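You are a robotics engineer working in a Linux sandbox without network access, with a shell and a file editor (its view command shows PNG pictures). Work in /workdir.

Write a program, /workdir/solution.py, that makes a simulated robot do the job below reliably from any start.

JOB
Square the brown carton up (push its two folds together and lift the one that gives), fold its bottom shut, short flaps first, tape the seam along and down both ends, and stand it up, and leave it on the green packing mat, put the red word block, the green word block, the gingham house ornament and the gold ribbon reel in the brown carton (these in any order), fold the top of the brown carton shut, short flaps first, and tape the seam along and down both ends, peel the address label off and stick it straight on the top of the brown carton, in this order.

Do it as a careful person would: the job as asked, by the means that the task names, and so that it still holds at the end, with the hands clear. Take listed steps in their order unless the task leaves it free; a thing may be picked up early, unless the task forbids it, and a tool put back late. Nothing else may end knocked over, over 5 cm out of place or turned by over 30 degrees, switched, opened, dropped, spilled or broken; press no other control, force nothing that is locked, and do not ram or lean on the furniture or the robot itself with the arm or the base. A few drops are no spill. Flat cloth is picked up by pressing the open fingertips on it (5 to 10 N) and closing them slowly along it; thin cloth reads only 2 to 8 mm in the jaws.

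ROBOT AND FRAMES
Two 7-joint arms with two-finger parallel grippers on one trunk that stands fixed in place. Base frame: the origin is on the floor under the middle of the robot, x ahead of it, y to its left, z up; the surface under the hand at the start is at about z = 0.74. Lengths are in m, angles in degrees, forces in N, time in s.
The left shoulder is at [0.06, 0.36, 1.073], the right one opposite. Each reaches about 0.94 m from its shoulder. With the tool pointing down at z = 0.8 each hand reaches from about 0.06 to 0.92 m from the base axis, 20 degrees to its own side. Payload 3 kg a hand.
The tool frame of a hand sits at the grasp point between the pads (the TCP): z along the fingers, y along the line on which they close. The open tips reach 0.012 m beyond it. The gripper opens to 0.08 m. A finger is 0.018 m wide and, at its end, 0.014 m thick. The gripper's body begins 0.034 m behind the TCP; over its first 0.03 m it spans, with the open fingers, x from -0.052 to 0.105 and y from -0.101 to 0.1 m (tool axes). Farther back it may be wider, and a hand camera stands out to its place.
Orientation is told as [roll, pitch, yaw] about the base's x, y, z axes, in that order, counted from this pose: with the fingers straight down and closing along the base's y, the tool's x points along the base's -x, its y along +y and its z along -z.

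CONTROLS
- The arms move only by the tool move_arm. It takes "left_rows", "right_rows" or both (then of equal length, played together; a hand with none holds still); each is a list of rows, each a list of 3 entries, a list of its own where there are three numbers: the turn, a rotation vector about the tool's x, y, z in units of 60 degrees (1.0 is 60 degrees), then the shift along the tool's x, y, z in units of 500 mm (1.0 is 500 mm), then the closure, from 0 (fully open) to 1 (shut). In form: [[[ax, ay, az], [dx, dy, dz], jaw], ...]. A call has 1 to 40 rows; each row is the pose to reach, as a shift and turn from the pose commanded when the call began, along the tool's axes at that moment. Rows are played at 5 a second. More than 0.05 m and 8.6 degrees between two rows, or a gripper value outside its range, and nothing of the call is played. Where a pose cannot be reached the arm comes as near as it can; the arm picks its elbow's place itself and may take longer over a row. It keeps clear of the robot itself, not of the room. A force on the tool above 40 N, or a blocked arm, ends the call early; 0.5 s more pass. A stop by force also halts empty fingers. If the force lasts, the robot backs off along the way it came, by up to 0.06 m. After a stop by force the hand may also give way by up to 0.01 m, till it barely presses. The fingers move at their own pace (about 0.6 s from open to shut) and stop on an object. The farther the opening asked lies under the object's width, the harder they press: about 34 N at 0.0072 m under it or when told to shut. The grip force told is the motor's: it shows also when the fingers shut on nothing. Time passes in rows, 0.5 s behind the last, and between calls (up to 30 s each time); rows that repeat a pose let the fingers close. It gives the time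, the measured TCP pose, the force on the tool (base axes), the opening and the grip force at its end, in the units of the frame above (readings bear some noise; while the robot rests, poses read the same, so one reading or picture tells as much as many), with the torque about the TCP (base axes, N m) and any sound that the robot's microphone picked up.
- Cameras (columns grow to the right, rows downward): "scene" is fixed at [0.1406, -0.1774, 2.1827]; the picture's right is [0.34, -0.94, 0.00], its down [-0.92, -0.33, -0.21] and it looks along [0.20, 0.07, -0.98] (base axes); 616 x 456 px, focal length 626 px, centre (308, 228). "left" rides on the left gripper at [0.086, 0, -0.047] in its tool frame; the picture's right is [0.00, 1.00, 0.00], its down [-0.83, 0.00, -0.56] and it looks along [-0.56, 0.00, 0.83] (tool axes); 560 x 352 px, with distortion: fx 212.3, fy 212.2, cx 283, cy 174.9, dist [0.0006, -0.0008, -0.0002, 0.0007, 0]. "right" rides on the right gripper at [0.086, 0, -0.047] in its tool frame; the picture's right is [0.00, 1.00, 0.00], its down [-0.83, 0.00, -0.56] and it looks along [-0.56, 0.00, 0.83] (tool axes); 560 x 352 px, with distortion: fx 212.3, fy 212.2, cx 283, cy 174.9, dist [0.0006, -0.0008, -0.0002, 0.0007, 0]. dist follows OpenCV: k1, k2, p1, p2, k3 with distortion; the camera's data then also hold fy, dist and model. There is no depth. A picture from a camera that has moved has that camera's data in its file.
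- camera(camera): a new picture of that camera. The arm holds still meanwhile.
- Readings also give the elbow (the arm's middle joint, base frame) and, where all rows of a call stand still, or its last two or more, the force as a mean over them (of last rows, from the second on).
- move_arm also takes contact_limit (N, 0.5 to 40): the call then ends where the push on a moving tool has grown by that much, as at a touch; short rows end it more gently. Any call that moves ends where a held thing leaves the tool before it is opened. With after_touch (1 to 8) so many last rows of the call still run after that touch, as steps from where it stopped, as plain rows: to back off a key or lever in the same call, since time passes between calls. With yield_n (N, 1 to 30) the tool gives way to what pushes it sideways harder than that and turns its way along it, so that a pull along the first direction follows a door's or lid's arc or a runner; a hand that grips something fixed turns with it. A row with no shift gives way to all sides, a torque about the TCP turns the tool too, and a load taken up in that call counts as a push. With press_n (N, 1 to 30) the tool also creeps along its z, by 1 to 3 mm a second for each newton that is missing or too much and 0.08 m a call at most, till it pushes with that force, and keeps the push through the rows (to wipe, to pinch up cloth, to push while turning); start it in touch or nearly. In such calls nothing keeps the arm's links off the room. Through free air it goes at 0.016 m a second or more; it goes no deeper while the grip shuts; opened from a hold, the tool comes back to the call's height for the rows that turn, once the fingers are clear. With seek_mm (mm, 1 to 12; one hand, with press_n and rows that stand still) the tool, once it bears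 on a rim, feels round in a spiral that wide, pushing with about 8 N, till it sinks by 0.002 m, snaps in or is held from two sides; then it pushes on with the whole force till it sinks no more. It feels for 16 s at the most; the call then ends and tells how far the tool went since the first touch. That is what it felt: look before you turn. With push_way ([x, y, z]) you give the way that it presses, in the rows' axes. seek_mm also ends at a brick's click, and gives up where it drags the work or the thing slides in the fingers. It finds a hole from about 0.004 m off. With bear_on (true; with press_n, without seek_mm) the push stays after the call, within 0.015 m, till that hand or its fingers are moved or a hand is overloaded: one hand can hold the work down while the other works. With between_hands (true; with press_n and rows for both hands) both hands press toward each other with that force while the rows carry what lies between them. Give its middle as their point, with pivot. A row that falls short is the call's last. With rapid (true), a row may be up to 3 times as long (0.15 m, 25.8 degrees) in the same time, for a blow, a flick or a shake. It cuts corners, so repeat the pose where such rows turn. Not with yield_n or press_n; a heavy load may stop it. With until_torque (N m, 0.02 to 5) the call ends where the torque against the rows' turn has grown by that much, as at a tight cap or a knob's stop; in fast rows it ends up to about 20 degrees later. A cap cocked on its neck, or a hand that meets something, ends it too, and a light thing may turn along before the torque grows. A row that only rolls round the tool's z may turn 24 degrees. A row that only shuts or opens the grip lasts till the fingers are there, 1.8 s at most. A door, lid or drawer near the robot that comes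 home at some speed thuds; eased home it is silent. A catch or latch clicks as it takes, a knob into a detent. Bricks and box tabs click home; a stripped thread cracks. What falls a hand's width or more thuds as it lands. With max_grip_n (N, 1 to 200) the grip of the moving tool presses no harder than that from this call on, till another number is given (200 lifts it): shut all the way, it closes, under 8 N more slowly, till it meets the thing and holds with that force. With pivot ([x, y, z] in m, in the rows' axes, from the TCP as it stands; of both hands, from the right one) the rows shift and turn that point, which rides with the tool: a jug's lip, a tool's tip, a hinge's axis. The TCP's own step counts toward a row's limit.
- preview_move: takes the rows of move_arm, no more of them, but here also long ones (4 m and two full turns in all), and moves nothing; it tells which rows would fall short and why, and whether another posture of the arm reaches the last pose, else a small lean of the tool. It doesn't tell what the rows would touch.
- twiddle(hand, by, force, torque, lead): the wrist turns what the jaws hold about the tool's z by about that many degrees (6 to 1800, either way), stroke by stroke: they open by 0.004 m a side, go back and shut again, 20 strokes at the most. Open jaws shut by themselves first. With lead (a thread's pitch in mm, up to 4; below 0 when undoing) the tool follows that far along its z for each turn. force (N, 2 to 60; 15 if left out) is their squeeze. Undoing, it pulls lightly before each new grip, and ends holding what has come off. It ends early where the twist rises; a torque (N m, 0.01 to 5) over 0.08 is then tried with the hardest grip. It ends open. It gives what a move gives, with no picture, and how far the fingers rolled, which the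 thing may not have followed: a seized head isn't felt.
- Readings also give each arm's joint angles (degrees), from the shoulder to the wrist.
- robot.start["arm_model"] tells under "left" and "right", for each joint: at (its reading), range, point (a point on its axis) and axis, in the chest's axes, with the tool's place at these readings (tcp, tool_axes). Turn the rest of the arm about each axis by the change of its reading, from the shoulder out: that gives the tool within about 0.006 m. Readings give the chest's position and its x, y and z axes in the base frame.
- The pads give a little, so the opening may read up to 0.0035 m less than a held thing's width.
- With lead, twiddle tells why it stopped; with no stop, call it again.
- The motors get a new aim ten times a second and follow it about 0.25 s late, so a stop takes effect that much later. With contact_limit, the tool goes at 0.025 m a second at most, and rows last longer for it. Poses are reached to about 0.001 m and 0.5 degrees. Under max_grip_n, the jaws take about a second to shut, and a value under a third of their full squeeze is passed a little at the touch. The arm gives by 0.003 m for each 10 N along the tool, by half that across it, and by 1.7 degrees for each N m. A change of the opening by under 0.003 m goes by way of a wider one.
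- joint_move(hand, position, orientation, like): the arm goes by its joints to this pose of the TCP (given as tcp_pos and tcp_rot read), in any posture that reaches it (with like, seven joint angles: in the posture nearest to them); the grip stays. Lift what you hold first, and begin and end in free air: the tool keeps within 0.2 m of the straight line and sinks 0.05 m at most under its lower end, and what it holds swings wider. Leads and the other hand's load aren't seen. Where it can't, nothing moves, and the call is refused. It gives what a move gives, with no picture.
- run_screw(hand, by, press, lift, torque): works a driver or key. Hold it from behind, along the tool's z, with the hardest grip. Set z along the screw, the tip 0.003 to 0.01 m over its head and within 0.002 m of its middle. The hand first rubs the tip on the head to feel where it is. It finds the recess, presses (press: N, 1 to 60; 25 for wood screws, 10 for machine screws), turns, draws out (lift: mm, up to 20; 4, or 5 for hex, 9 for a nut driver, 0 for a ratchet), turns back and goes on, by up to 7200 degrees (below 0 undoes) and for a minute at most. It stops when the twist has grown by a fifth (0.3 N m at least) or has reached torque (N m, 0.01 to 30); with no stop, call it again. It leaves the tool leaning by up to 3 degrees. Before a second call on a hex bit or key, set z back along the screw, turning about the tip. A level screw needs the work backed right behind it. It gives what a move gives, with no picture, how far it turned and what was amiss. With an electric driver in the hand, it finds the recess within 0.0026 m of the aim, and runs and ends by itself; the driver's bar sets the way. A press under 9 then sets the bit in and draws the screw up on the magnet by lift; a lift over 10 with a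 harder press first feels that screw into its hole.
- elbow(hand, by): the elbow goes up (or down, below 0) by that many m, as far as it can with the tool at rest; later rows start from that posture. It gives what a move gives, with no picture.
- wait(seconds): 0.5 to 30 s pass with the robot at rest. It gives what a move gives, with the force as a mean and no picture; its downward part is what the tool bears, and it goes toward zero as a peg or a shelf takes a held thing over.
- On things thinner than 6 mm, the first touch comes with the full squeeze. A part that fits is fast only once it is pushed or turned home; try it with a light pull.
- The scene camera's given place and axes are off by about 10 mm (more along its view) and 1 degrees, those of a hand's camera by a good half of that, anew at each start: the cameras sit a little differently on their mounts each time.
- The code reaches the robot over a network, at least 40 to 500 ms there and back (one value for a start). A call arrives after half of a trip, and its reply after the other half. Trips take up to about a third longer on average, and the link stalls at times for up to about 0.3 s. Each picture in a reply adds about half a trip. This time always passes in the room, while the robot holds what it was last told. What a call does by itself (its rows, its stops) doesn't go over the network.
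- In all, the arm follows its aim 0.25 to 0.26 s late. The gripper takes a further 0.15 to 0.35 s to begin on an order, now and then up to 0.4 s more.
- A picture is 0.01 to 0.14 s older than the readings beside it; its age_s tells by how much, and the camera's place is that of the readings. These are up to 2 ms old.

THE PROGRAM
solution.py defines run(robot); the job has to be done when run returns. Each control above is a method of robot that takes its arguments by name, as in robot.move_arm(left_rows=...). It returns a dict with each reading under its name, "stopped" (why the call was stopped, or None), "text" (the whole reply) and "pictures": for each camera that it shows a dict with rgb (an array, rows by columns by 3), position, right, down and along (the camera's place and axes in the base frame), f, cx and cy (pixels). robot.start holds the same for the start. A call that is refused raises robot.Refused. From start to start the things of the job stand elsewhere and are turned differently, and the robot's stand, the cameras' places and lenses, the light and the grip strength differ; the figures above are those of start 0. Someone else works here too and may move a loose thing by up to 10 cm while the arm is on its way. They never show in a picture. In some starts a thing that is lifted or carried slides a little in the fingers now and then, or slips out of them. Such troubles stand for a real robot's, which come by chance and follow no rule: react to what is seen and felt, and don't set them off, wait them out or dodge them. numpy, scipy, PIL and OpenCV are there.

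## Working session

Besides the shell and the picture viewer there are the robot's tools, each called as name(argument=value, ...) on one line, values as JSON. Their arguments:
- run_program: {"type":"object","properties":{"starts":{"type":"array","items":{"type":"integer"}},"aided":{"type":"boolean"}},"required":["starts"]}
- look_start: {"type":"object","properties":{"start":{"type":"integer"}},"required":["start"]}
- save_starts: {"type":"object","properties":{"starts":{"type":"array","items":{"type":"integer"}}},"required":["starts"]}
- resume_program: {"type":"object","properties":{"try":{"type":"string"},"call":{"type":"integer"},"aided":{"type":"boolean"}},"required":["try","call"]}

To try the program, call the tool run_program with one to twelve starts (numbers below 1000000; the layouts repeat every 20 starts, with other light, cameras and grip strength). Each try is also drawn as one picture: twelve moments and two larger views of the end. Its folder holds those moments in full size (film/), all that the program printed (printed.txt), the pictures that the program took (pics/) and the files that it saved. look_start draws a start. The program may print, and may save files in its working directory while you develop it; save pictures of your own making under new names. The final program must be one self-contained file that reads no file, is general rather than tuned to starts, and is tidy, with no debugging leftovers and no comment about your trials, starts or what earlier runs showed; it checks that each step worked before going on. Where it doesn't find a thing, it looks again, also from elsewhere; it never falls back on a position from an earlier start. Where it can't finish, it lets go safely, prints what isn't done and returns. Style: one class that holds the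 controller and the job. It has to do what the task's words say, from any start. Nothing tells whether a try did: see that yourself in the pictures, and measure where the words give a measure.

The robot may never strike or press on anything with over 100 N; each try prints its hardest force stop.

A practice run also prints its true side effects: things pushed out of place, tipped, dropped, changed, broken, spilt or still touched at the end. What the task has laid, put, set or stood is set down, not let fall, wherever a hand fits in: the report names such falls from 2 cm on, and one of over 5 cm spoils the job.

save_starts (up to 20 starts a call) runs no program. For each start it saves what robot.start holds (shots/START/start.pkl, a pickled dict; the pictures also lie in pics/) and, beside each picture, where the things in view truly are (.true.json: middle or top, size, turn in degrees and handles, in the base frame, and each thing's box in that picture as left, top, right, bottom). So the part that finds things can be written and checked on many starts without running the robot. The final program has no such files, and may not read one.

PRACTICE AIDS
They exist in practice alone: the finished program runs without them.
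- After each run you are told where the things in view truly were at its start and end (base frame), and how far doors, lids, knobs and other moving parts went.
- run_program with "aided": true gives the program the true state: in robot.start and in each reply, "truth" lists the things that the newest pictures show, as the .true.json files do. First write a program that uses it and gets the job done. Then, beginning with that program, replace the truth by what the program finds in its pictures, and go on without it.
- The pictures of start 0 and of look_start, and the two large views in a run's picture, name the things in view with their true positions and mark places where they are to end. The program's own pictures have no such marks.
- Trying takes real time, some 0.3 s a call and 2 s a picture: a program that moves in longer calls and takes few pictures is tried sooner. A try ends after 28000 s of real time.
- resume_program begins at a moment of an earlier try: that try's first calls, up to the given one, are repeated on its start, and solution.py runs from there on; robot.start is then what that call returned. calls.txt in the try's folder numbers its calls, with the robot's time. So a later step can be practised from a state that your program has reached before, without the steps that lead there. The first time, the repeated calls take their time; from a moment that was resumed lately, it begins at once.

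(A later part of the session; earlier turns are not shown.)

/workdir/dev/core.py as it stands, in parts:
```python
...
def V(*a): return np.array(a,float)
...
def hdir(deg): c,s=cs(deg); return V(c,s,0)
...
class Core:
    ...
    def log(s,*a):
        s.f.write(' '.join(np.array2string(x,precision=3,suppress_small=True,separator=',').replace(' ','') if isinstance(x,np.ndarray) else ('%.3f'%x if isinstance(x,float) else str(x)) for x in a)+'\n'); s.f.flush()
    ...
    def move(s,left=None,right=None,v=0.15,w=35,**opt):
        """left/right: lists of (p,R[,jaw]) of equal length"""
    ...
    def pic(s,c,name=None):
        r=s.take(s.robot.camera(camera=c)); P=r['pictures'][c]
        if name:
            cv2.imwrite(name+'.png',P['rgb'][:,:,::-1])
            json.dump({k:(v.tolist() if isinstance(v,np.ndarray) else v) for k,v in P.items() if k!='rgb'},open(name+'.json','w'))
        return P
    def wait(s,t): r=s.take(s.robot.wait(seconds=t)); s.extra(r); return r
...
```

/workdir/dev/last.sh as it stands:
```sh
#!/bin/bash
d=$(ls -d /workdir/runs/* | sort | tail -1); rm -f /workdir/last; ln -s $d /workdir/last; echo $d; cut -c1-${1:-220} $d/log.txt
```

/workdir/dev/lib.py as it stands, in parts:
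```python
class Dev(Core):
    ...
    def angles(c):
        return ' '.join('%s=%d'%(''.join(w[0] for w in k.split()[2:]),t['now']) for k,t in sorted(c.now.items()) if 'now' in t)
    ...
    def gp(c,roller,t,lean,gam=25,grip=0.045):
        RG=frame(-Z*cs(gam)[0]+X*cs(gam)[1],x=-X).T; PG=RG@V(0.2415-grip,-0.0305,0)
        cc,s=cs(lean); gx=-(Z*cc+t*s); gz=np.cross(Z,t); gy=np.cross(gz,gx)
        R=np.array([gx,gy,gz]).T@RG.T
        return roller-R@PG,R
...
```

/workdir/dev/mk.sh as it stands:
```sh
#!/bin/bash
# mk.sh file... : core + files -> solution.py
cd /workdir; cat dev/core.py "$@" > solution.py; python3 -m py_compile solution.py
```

resume_program(try="runs/027_start0", call=233)

```text
start 0: the program crashed; ended at 397 s after 5 calls; force stops 0; side effects: order gun is still touched; picture: runs/029_start0/film.png
truly, at the start (base frame, m): green packing mat top [0.466, -0.185, 0.74], turned -90.0 degrees; red word block middle [0.48, 0.197, 0.758], turned 6.0 degrees; brown carton inside top [0.416, -0.161, 0.818], turned -80.0 degrees; green word block middle [0.363, 0.28, 0.758], turned -130.0 degrees; gingham house ornament middle [0.381, 0.039, 0.751], turned -166.0 degrees; gold ribbon reel middle [0.38, 0.152, 0.754], turned 53.0 degrees; address label middle [0.611, 0.14, 0.815], turned -110.0 degrees; label feeder middle [0.647, 0.127, 0.777], turned -110.0 degrees; brown carton back top flap middle [0.574, -0.286, 0.751], turned to 0.0 degrees (shut 90.0, open 0.0); brown carton back wall middle [0.486, -0.301, 0.751], turned to 178.0 degrees (shut 90.0, open 0.0); red tape gun middle [0.491, -0.519, 0.769], turned 24.0 degrees; brown carton back bottom flap middle [0.399, -0.316, 0.751], turned to 0.0 degrees (shut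 90.0, open 0.0); brown carton front top flap middle [0.548, -0.138, 0.742], turned to 0.0 degrees (shut 90.0, open 0.0); carton leaflet middle [0.868, -0.276, 0.873], turned -83.0 degrees; brown carton left top flap middle [0.538, -0.104, 0.748], turned to 0.0 degrees (shut 90.0, open 0.0); brown carton left wall middle [0.454, -0.119, 0.748], turned to 2.0 degrees (shut 90.0, open 0.0)
truly, at the end (base frame, m): brown carton middle [0.414, -0.164, 0.866], turned -83.0 degrees; red word block middle [0.48, 0.197, 0.758], turned 6.0 degrees; brown carton inside top [0.49, -0.155, 0.911], turned -83.0 degrees; green word block middle [0.363, 0.28, 0.758], turned -130.0 degrees; gingham house ornament middle [0.381, 0.039, 0.751], turned -166.0 degrees; gold ribbon reel middle [0.38, 0.152, 0.754], turned 53.0 degrees; address label middle [0.611, 0.14, 0.815], turned -110.0 degrees; red tape gun middle [0.499, -0.228, 1.077], turned -81.0 degrees; brown carton back bottom flap middle [0.529, -0.157, 0.918], turned to 89.3 degrees (shut 90.0, open 0.0); brown carton back wall middle [0.567, -0.152, 0.866], turned to 92.6 degrees (shut 90.0, open 0.0); brown carton front bottom flap middle [0.452, -0.159, 0.918], turned to 89.2 degrees (shut 90.0, open 0.0); brown carton left bottom flap middle [0.48, -0.085, 0.91], turned to 94.7 degrees (shut 90.0, open 0.0); brown carton right wall middle [0.504, -0.269, 0.866], turned to 87.4 degrees (shut 90.0, open 0.0); brown carton back top flap middle [0.566, -0.152, 0.778], turned to 1.3 degrees (shut 90.0, open 0.0); brown carton left wall middle [0.477, -0.047, 0.866], turned to 87.4 degrees (shut 90.0, open 0.0); brown carton left top flap middle [0.477, -0.047, 0.782], turned to 0.0 degrees (shut 90.0, open 0.0)
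truly, parts that move: brown carton back top flap turns from 90 (shut) to 0 (open) degrees: 0 at the start, 0 to 1.3 on the way, 1.3 at the end; brown carton back wall turns from 90 (shut) to 0 (open) degrees: 178 at the start, 92.6 to 178 on the way, 92.6 at the end; brown carton back bottom flap turns from 90 (shut) to 0 (open) degrees: 0 at the start, 0 to 89.3 on the way, 89.3 at the end; brown carton front top flap turns from 90 (shut) to 0 (open) degrees: 0 at the start, 0 to 0.9 on the way, 0.9 at the end; brown carton left top flap turns from 90 (shut) to 0 (open) degrees: 0 at the start, 0 to 0 on the way, 0 at the end; brown carton left wall turns from 90 (shut) to 0 (open) degrees: 2 at the start, 2 to 87.4 on the way, 87.4 at the end; brown carton left bottom flap turns from 90 (shut) to 0 (open) degrees: 94.7 at the start, 94.7 to 94.7 on the way, 94.7 at the end; brown carton front bottom flap turns from 90 (shut) to 0 (open) degrees: 89.3 at the start, 89.2 to 89.3 on the way, 89.2 at the end
Traceback (most recent call last):
  File "solution.py", line 262, in run
    c.move(left=(V(0.61,-0.2,0.98),turn(Z,-70)@c.side('left',-Y,0))); c.pic('left','l1'); c.log(c.r['left_joint angles'])
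    ~~~~~~^^^^^^^^^^^^^^^^^^^^^^^^^^^^^^^^^^^^^^^^^^^^^^^^^^^^^^^^^^
  File "solution.py", line 78, in move
    s.log('  q',*[s.r[h+'_joint angles'] for h in paths]); raise RuntimeError('out of reach')
                                                           ^^^^^^^^^^^^^^^^^^^^^^^^^^^^^^^^^^
RuntimeError: out of reach
```

```bash
cd /workdir; dev/last.sh 150; tail -1 last/calls.txt; cd last; /workdir/dev/m 2 1.4 l?.png
```

```text
/workdir/runs/029_start0
  #5  left hand out of reach, approached as far as the arm can: row 5 (row 5: the arm would meet the other arm; short by 0.02 m and 5.0 degrees)|the l
  q [13.9, 72.0, 77.4, 51.0, -68.1, 91.9, -91.9]
238 397.0 s move_arm
```

View /workdir/view/a.png

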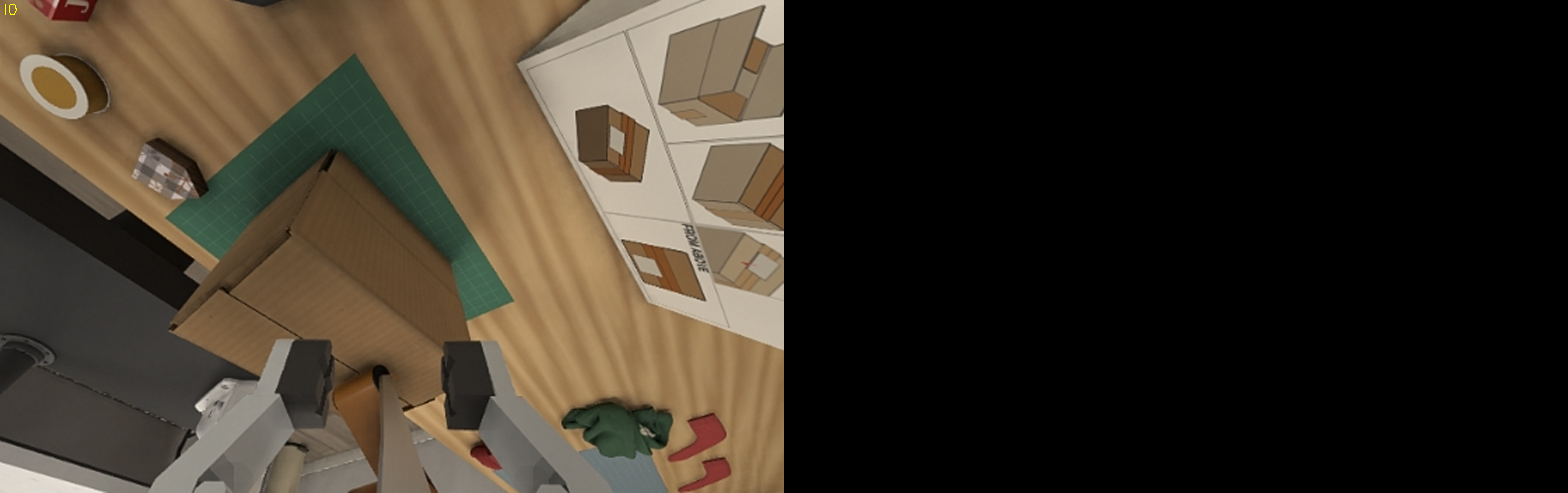

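```bash
cd /workdir; cat > dev/e9.py <<'E'
def run(robot):
    c=Dev(robot); c.wait(0.5)
    u=hdir(-84); C=V(0.491,-0.159,0.9185); t=-u
    def go(*st,**opt): return c.move(right=[c.gp(C+t*s+Z*z,t,lean) for s,z,lean in st],**opt)
    def st(tag):
        r=c.wait(0.5); c.log('#%d'%c.n,tag,V(*r['right_mean force']),r['right_ft_torque'][0],c.angles()[:22],c.T['brown carton left bottom flap']['pivot'],[k for k in c.now if 'tape' in k and 'gun' not in k])
    p,R=c.cmd['left']
    c.move(left=[(p,R)]*8,press_n=14,push_way=list(R.T@-Z),bear_on=True)
    go((-0.16,0.02,3),(-0.14,-0.06,3))
    s=-0.122
    go((s,-0.06,3),v=0.03); st('on')
    go((s,-0.005,3),v=0.04); st('up')
    go((s+0.002,0.002,3),(s+0.006,0.006,3),(s+0.012,0.007,3),v=0.03); st('edge')
    for ss in (-0.09,-0.06,-0.03): go((ss,0.005,8),v=0.04); st(ss)
    p,R=c.cmd['left']
    c.move(left=[(p+Z*0.02+t*0.005,R),(p+Z*0.08+t*0.1,R),(V(0.6,0.35,1.1),R)],v=0.15); st('left off')
    for ss,l in ((0,20),(0.04,35),(0.08,48),(0.105,55)): go((ss,0.004,l),v=0.05,w=20); st(ss)
    go((0.116,0.002,55),(0.122,-0.005,57),(0.122,-0.02,60),v=0.03); st('edge')
    go((0.122,-0.06,60),v=0.04); st('down')
    for l in (50,42,35,28,20): go((0.122,-0.06,l),w=15); st(l)
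    go((0.16,-0.06,20),v=0.04); st('away')
    go((0.16,0.1,20),(-0.25,0.1,10),v=0.15); st('away')
    c.pic('scene','s0')
E
dev/mk.sh dev/lib.py dev/e9.py
```

```text
(no output)
```

resume_program(try="runs/025_start0", call=214, aided=true)

```text
start 0: the program ran to its end; ended at 432 s after 44 calls; force stops 0; side effects: order gun is still touched; picture: runs/030_start0/film.png
truly, at the start (base frame, m): green packing mat top [0.466, -0.185, 0.74], turned -90.0 degrees; red word block middle [0.48, 0.197, 0.758], turned 6.0 degrees; brown carton inside top [0.416, -0.161, 0.818], turned -80.0 degrees; green word block middle [0.363, 0.28, 0.758], turned -130.0 degrees; gingham house ornament middle [0.381, 0.039, 0.751], turned -166.0 degrees; gold ribbon reel middle [0.38, 0.152, 0.754], turned 53.0 degrees; address label middle [0.611, 0.14, 0.815], turned -110.0 degrees; label feeder middle [0.647, 0.127, 0.777], turned -110.0 degrees; brown carton back top flap middle [0.574, -0.286, 0.751], turned to 0.0 degrees (shut 90.0, open 0.0); brown carton back wall middle [0.486, -0.301, 0.751], turned to 178.0 degrees (shut 90.0, open 0.0); red tape gun middle [0.491, -0.519, 0.769], turned 24.0 degrees; brown carton back bottom flap middle [0.399, -0.316, 0.751], turned to 0.0 degrees (shut 90.0, open 0.0); brown carton front top flap middle [0.548, -0.138, 0.742], turned to 0.0 degrees (shut 90.0, open 0.0); carton leaflet middle [0.868, -0.276, 0.873], turned -83.0 degrees; brown carton left top flap middle [0.538, -0.104, 0.748], turned to 0.0 degrees (shut 90.0, open 0.0); brown carton left wall middle [0.454, -0.119, 0.748], turned to 2.0 degrees (shut 90.0, open 0.0)
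truly, at the end (base frame, m): brown carton middle [0.412, -0.165, 0.866], turned -83.0 degrees; red word block middle [0.48, 0.197, 0.758], turned 6.0 degrees; brown carton inside top [0.488, -0.156, 0.911], turned -83.0 degrees; green word block middle [0.363, 0.28, 0.758], turned -130.0 degrees; gingham house ornament middle [0.381, 0.039, 0.751], turned -166.0 degrees; gold ribbon reel middle [0.38, 0.152, 0.754], turned 53.0 degrees; address label middle [0.611, 0.14, 0.815], turned -110.0 degrees; red tape gun middle [0.503, -0.432, 1.174], turned -152.0 degrees; brown carton right bottom flap middle [0.499, -0.232, 0.91], turned to 95.4 degrees (shut 90.0, open 0.0); brown carton right wall middle [0.502, -0.27, 0.866], turned to 87.4 degrees (shut 90.0, open 0.0); brown carton back bottom flap middle [0.527, -0.157, 0.917], turned to 90.3 degrees (shut 90.0, open 0.0); brown carton front bottom flap middle [0.45, -0.16, 0.917], turned to 90.5 degrees (shut 90.0, open 0.0); label feeder middle [0.647, 0.127, 0.777], turned -110.0 degrees; brown carton back wall middle [0.565, -0.153, 0.866], turned to 92.6 degrees (shut 90.0, open 0.0); brown carton left bottom flap middle [0.478, -0.086, 0.91], turned to 94.7 degrees (shut 90.0, open 0.0)
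truly, parts that move: brown carton back top flap turns from 90 (shut) to 0 (open) degrees: 0 at the start, 0 to 0 on the way, 0 at the end; brown carton back wall turns from 90 (shut) to 0 (open) degrees: 178 at the start, 92.5 to 178 on the way, 92.6 at the end; brown carton back bottom flap turns from 90 (shut) to 0 (open) degrees: 0 at the start, 0 to 90.5 on the way, 90.3 at the end; brown carton front top flap turns from 90 (shut) to 0 (open) degrees: 0 at the start, 0 to 7.5 on the way, 7.1 at the end; brown carton left top flap turns from 90 (shut) to 0 (open) degrees: 0 at the start, 0 to 0 on the way, 0 at the end; brown carton left wall turns from 90 (shut) to 0 (open) degrees: 2 at the start, 2 to 87.5 on the way, 87.4 at the end; brown carton left bottom flap turns from 90 (shut) to 0 (open) degrees: 94.7 at the start, 94.7 to 94.7 on the way, 94.7 at the end; brown carton front bottom flap turns from 90 (shut) to 0 (open) degrees: 90.4 at the start, 90.4 to 90.5 on the way, 90.5 at the end
```

```bash
cd /workdir; dev/last.sh 150; tail -1 last/calls.txt; cd last; /workdir/dev/m 2 1 film/0[89]* film/1[01]*
```

```text
/workdir/runs/030_start0
#5 on [-0.07,-2.28,-4.19] -0.370 bbf=90 bw=92 fbf=90 ft [0.478, -0.048, 0.913] []
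#7 up [-0.03,-2.98,-3.44] -0.440 bbf=90 bw=92 fbf=90 ft [0.478, -0.048, 0.913] []
  #8  heard: rip
#9 edge [-0.29,-4.,3.41] -0.600 bbf=90 bw=92 fbf=90 ft [0.478, -0.048, 0.913] []
#11 -0.090 [0.32,-1.65,11.23] -0.170 bbf=90 bw=92 fbf=90 ft [0.478, -0.048, 0.913] []
  #12  heard: rip
#13 -0.060 [0.18,-1.23,7.43] -0.050 bbf=90 bw=92 fbf=90 ft [0.478, -0.048, 0.913] []
  #14  heard: rip
#15 -0.030 [0.31,-1.66,10.58] -0.150 bbf=90 bw=92 fbf=90 ft [0.478, -0.048, 0.913] []
#17 left off [-0.24,-1.46,11.5] -0.140 bbf=90 bw=92 fbf=90 ft [0.477, -0.048, 0.913] []
  #18  heard: rip
#19 0 [0.17,-1.33,12.13] -0.780 bbf=90 bw=92 fbf=90 ft [0.476, -0.048, 0.913] []
  #20  heard: rip
#21 0.040 [-0.23,-0.94,5.16] -0.780 bbf=90 bw=92 fbf=90 ft [0.476, -0.048, 0.913] []
  #22  heard: rip
#23 0.080 [-0.28,-1.07,5.45] -1.060 bbf=90 bw=92 fbf=90 ft [0.476, -0.048, 0.913] []
  #24  heard: rip
#25 0.105 [0.28,-0.42,2.58] -0.710 bbf=90 bw=92 fbf=90 ft [0.475, -0.048, 0.913] []
#27 edge [0.3,1.7,6.74] -1.380 bbf=90 bw=92 fbf=90 ft [0.473, -0.048, 0.913] []
  #28  heard: rip
#29 down [0.63,1.41,7.24] -1.780 bbf=90 bw=92 fbf=90 ft [0.473, -0.048, 0.913] []
#31 50 [0.49,1.32,8.22] -1.820 bbf=90 bw=92 fbf=90 ft [0.473, -0.048, 0.913] []
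#33 42 [0.39,1.2,10.68] -2.130 bbf=90 bw=92 fbf=90 ft [0.473, -0.048, 0.913] []
#35 35 [0.35,1.69,12.31] -2.150 bbf=90 bw=92 fbf=90 ft [0.473, -0.048, 0.913] []
#37 28 [0.4,1.23,14.68] -2.440 bbf=90 bw=92 fbf=90 ft [0.472, -0.048, 0.913] []
#39 20 [1.5,1.57,17.39] -2.620 bbf=90 bw=92 fbf=90 ft [0.468, -0.049, 0.913] []
#41 away [0.11,-1.69,15.17] -2.760 bbf=90 bw=92 fbf=90 ft [0.468, -0.049, 0.913] []
  #42  heard: snap
#43 away [-0.05,0.1,-3.97] 0.140 bbf=90 bw=92 fbf=90 lb [0.475, -0.048, 0.913] []
258 431.6 s camera
```

View /workdir/view/a.png

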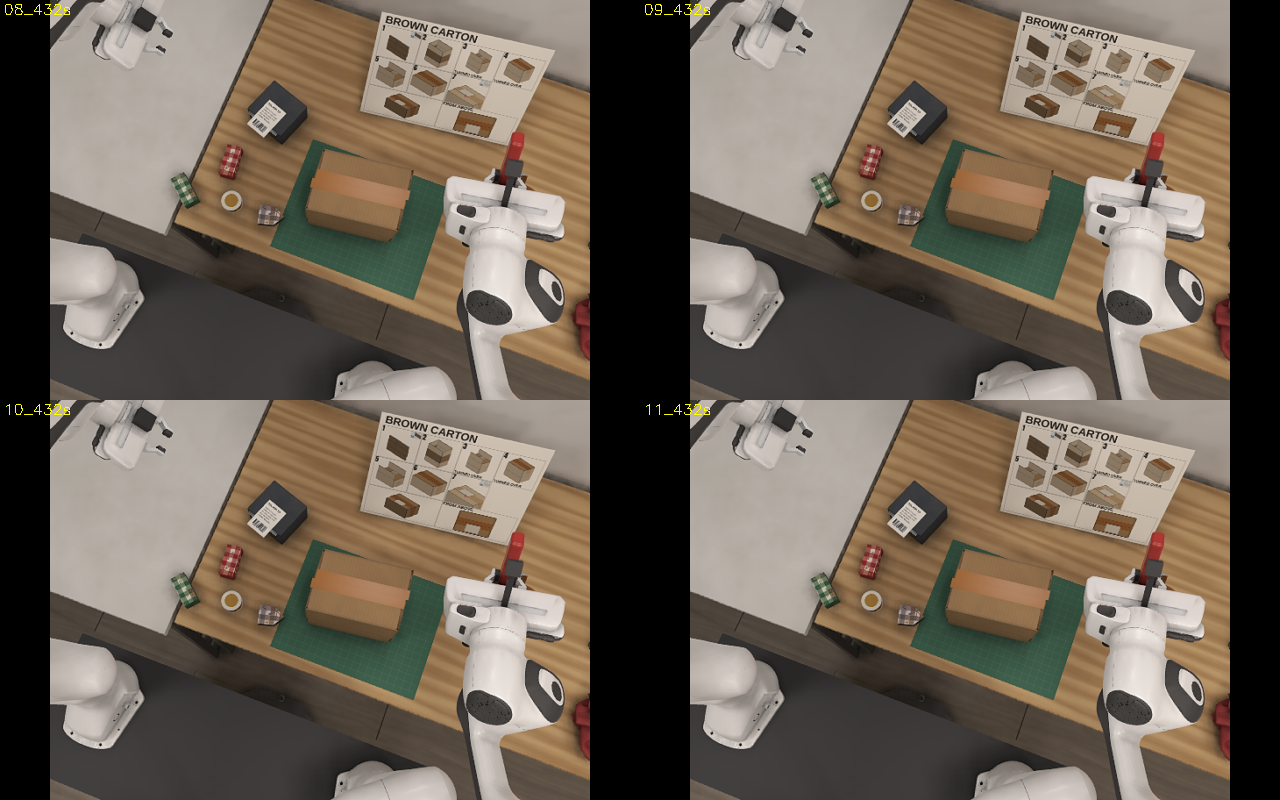

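```bash
cd /workdir; ls; ls dev; cat dev/core.py
```

```text
__pycache__
dev
last
pics
runs
shots
solution.py
start0
view
base0.py
core.py
e1.py
e2.py
e3.py
e4.py
e5.py
e6.py
e7.py
e8.py
e9.py
k1.py
k2.py
kin.py
last.sh
lib.py
m
mk.sh
mont.py
vt.py
import numpy as np, cv2, json, time
from scipy.spatial.transform import Rotation as Rot
X,Y,Z=np.eye(3)
R0=np.diag([-1.,1.,-1.])
HANDS=('left','right')
CAM_P=np.array([0.086,0,-0.047])
def V(*a): return np.array(a,float)
def unit(v): v=np.asarray(v,float); return v/np.linalg.norm(v)
def R_of(rpy): return Rot.from_euler('xyz',rpy,degrees=True).as_matrix()@R0
def rpy_of(R): return Rot.from_matrix(R@R0).as_euler('xyz',degrees=True)
def turn(axis,deg): return Rot.from_rotvec(unit(axis)*np.radians(deg)).as_matrix()
def frame(z,x=None,y=None):
    z=unit(z)
    if x is not None:
        x=unit(x-z*(np.dot(x,z))); y=np.cross(z,x)
    else:
        y=unit(y-z*(np.dot(y,z))); x=np.cross(y,z)
    return np.array([x,y,z]).T
def cs(deg): return np.cos(np.radians(deg)),np.sin(np.radians(deg))
def hdir(deg): c,s=cs(deg); return V(c,s,0)
def look_pose(cam, target, right):
    al=unit(np.array(target,float)-cam)
    r=np.array(right,float); r=unit(r-al*(r@al))
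    d=np.cross(al,r)
    C=np.array([[0,1,0],[-0.827,0,-0.562],[-0.562,0,0.827]]).T
    R=Rot.from_matrix(np.array([r,d,al]).T@C.T).as_matrix()
    return np.array(cam)-R@CAM_P,R
class Core:
    def __init__(s,robot):
        s.robot=robot; s.r=dict(robot.start); s.f=open('log.txt','a'); s.n=0; s.T={}; s.tf=open('truth.jsonl','a')
        if 'left_tcp_pos' not in s.r: s.take(robot.wait(seconds=0.5))
        s.jaw={h:(0.0 if s.r[h+'_grip_width']>0.078 else 1.0 if s.r[h+'_grip_force']>1 else float(np.clip(1-s.r[h+'_grip_width']/0.08,0,1))) for h in HANDS}
        s.take(robot.start,False)
        s.cmd={h:s.pose(h) for h in HANDS}
    def log(s,*a):
        s.f.write(' '.join(np.array2string(x,precision=3,suppress_small=True,separator=',').replace(' ','') if isinstance(x,np.ndarray) else ('%.3f'%x if isinstance(x,float) else str(x)) for x in a)+'\n'); s.f.flush()
    def take(s,r,count=True):
        s.n+=count
        s.r.update(r)
        tr=r.get('truth')
        if tr is not None:
            if isinstance(tr,dict): tr=tr.get('things',tr)
            s.now={t['name']:t for t in tr}
            s.T.update(s.now)
            s.tf.write(json.dumps({'n':s.n,'t':s.r.get('t'),'truth':tr})+'\n'); s.tf.flush()
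        return r
    def pose(s,h): return V(*s.r[h+'_tcp_pos']),R_of(s.r[h+'_tcp_rot'])
    def force(s,h): return V(*s.r[h+'_contact_force'])
    def state(s,tag=''):
        ang=' '.join('%s=%d'%(''.join(w[0] for w in k.split()[2:]),t['now']) for k,t in sorted(s.now.items()) if 'now' in t) if hasattr(s,'now') else ''
        s.log('#%d'%s.n,'t=%.0f'%s.r['t'],tag,'L',s.pose('left')[0],s.force('left'),'R',s.pose('right')[0],s.force('right'),ang)
    def move(s,left=None,right=None,v=0.15,w=35,**opt):
        """left/right: lists of (p,R[,jaw]) of equal length"""
        paths={h:([p] if isinstance(p,tuple) else list(p)) for h,p in (('left',left),('right',right)) if p is not None}
        dense={h:[] for h in paths}
        cur={h:(*s.cmd[h],s.jaw[h]) for h in paths}
        for k in range(len(next(iter(paths.values())))):
            nxt={h:(paths[h][k][0],paths[h][k][1],paths[h][k][2] if len(paths[h][k])>2 else cur[h][2]) for h in paths}
            rv={h:Rot.from_matrix(cur[h][1].T@nxt[h][1]).as_rotvec() for h in paths}
            n=max(1,*[int(np.ceil(max(np.linalg.norm(nxt[h][0]-cur[h][0])/min(v/5,0.048),np.degrees(np.linalg.norm(rv[h]))/min(w/5,8.2))-1e-6)) for h in paths])
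            for h in paths:
                for i in range(1,n+1):
                    dense[h].append((cur[h][0]+(nxt[h][0]-cur[h][0])*i/n,cur[h][1]@Rot.from_rotvec(rv[h]*i/n).as_matrix(),nxt[h][2]))
            cur=nxt
        N=len(next(iter(dense.values())))
        for a in range(0,N,40):
            args={}
            for h in paths:
                p0,Rr=s.cmd[h]
                args[h+'_rows']=[[list(np.degrees(Rot.from_matrix(Rr.T@R).as_rotvec())/60),list(Rr.T@(p-p0)/0.5),float(j)] for p,R,j in dense[h][a:a+40]]
                s.jaw[h]=dense[h][a:a+40][-1][2]
            r=s.take(s.robot.move_arm(**args,**opt))
            s.extra(r)
            for h in paths:
                if r['stopped'] or 'press_n' in opt or 'yield_n' in opt or 'out of reach' in r['text']: s.sync(h)
                else: s.cmd[h]=dense[h][a:a+40][-1][:2]
            if 'out of reach' in r['text']:
                s.log('  q',*[s.r[h+'_joint angles'] for h in paths]); raise RuntimeError('out of reach')
            if r['stopped']: break
        else:
            for h in paths:
                e=np.linalg.norm(s.pose(h)[0]-dense[h][-1][0])
                if e>0.012 and 'press_n' not in opt: s.log('  short',h,e,s.r[h+'_joint angles'])
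        return r
    def sync(s,h):
        p,R=s.pose(h); f=R.T@s.force(h)
        s.cmd[h]=(p-R@(f*V(0.00015,0.00015,0.0003)),R)
    def tip(s,h,off): p,R=s.pose(h); return p+R@off
    def extra(s,r):
        keys=('t:','left_','right_','chest','left joints','right joints')
        ex=[l for l in r['text'].split('\n') if l and not l.startswith(keys)]
        if [l for l in ex if not l.startswith('stops so far')] or r['stopped']: s.log('  #%d'%s.n,(r['stopped'] or '').split(';')[0].replace('the force on the tool ','')[:150],'|'.join(l for l in ex if not (r['stopped'] and r['stopped'] in l) and not l.startswith('stops so far'))[:300])
    def grip(s,h,jaw,**opt):
        s.jaw[h]=jaw
        r=s.take(s.robot.move_arm(**{h+'_rows':[[[0,0,0],[0,0,0],jaw]]*2},**opt)); s.extra(r)
        return r[h+'_grip_width']
    def jm(s,h,p,R,like=None):
        try:
            r=s.take(s.robot.joint_move(hand=h,position=list(p),orientation=list(rpy_of(R)),**({'like':list(like)} if like is not None else {})))
            s.extra(r); s.cmd[h]=(V(*p),R) if not r['stopped'] else s.pose(h); return r
        except s.robot.Refused as e:
            s.n+=1; s.log('refused',str(e)[:300])
    def pic(s,c,name=None):
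        r=s.take(s.robot.camera(camera=c)); P=r['pictures'][c]
        if name:
            cv2.imwrite(name+'.png',P['rgb'][:,:,::-1])
            json.dump({k:(v.tolist() if isinstance(v,np.ndarray) else v) for k,v in P.items() if k!='rgb'},open(name+'.json','w'))
        return P
    def wait(s,t): r=s.take(s.robot.wait(seconds=t)); s.extra(r); return r
    def look(s,h,cam,tgt,right=(0,1,0),name=None,like=None):
        if s.jm(h,*look_pose(V(*cam),tgt,right),like=like): return s.pic(h,name)
    def cartonT(s):
        """true pose of the flat/lying carton from the back wall + left wall pivots"""
        a=V(*s.T['brown carton back wall']['pivot']); b=V(*s.T['brown carton left wall']['pivot'])
        u=unit(a-b); return a,b,u
```

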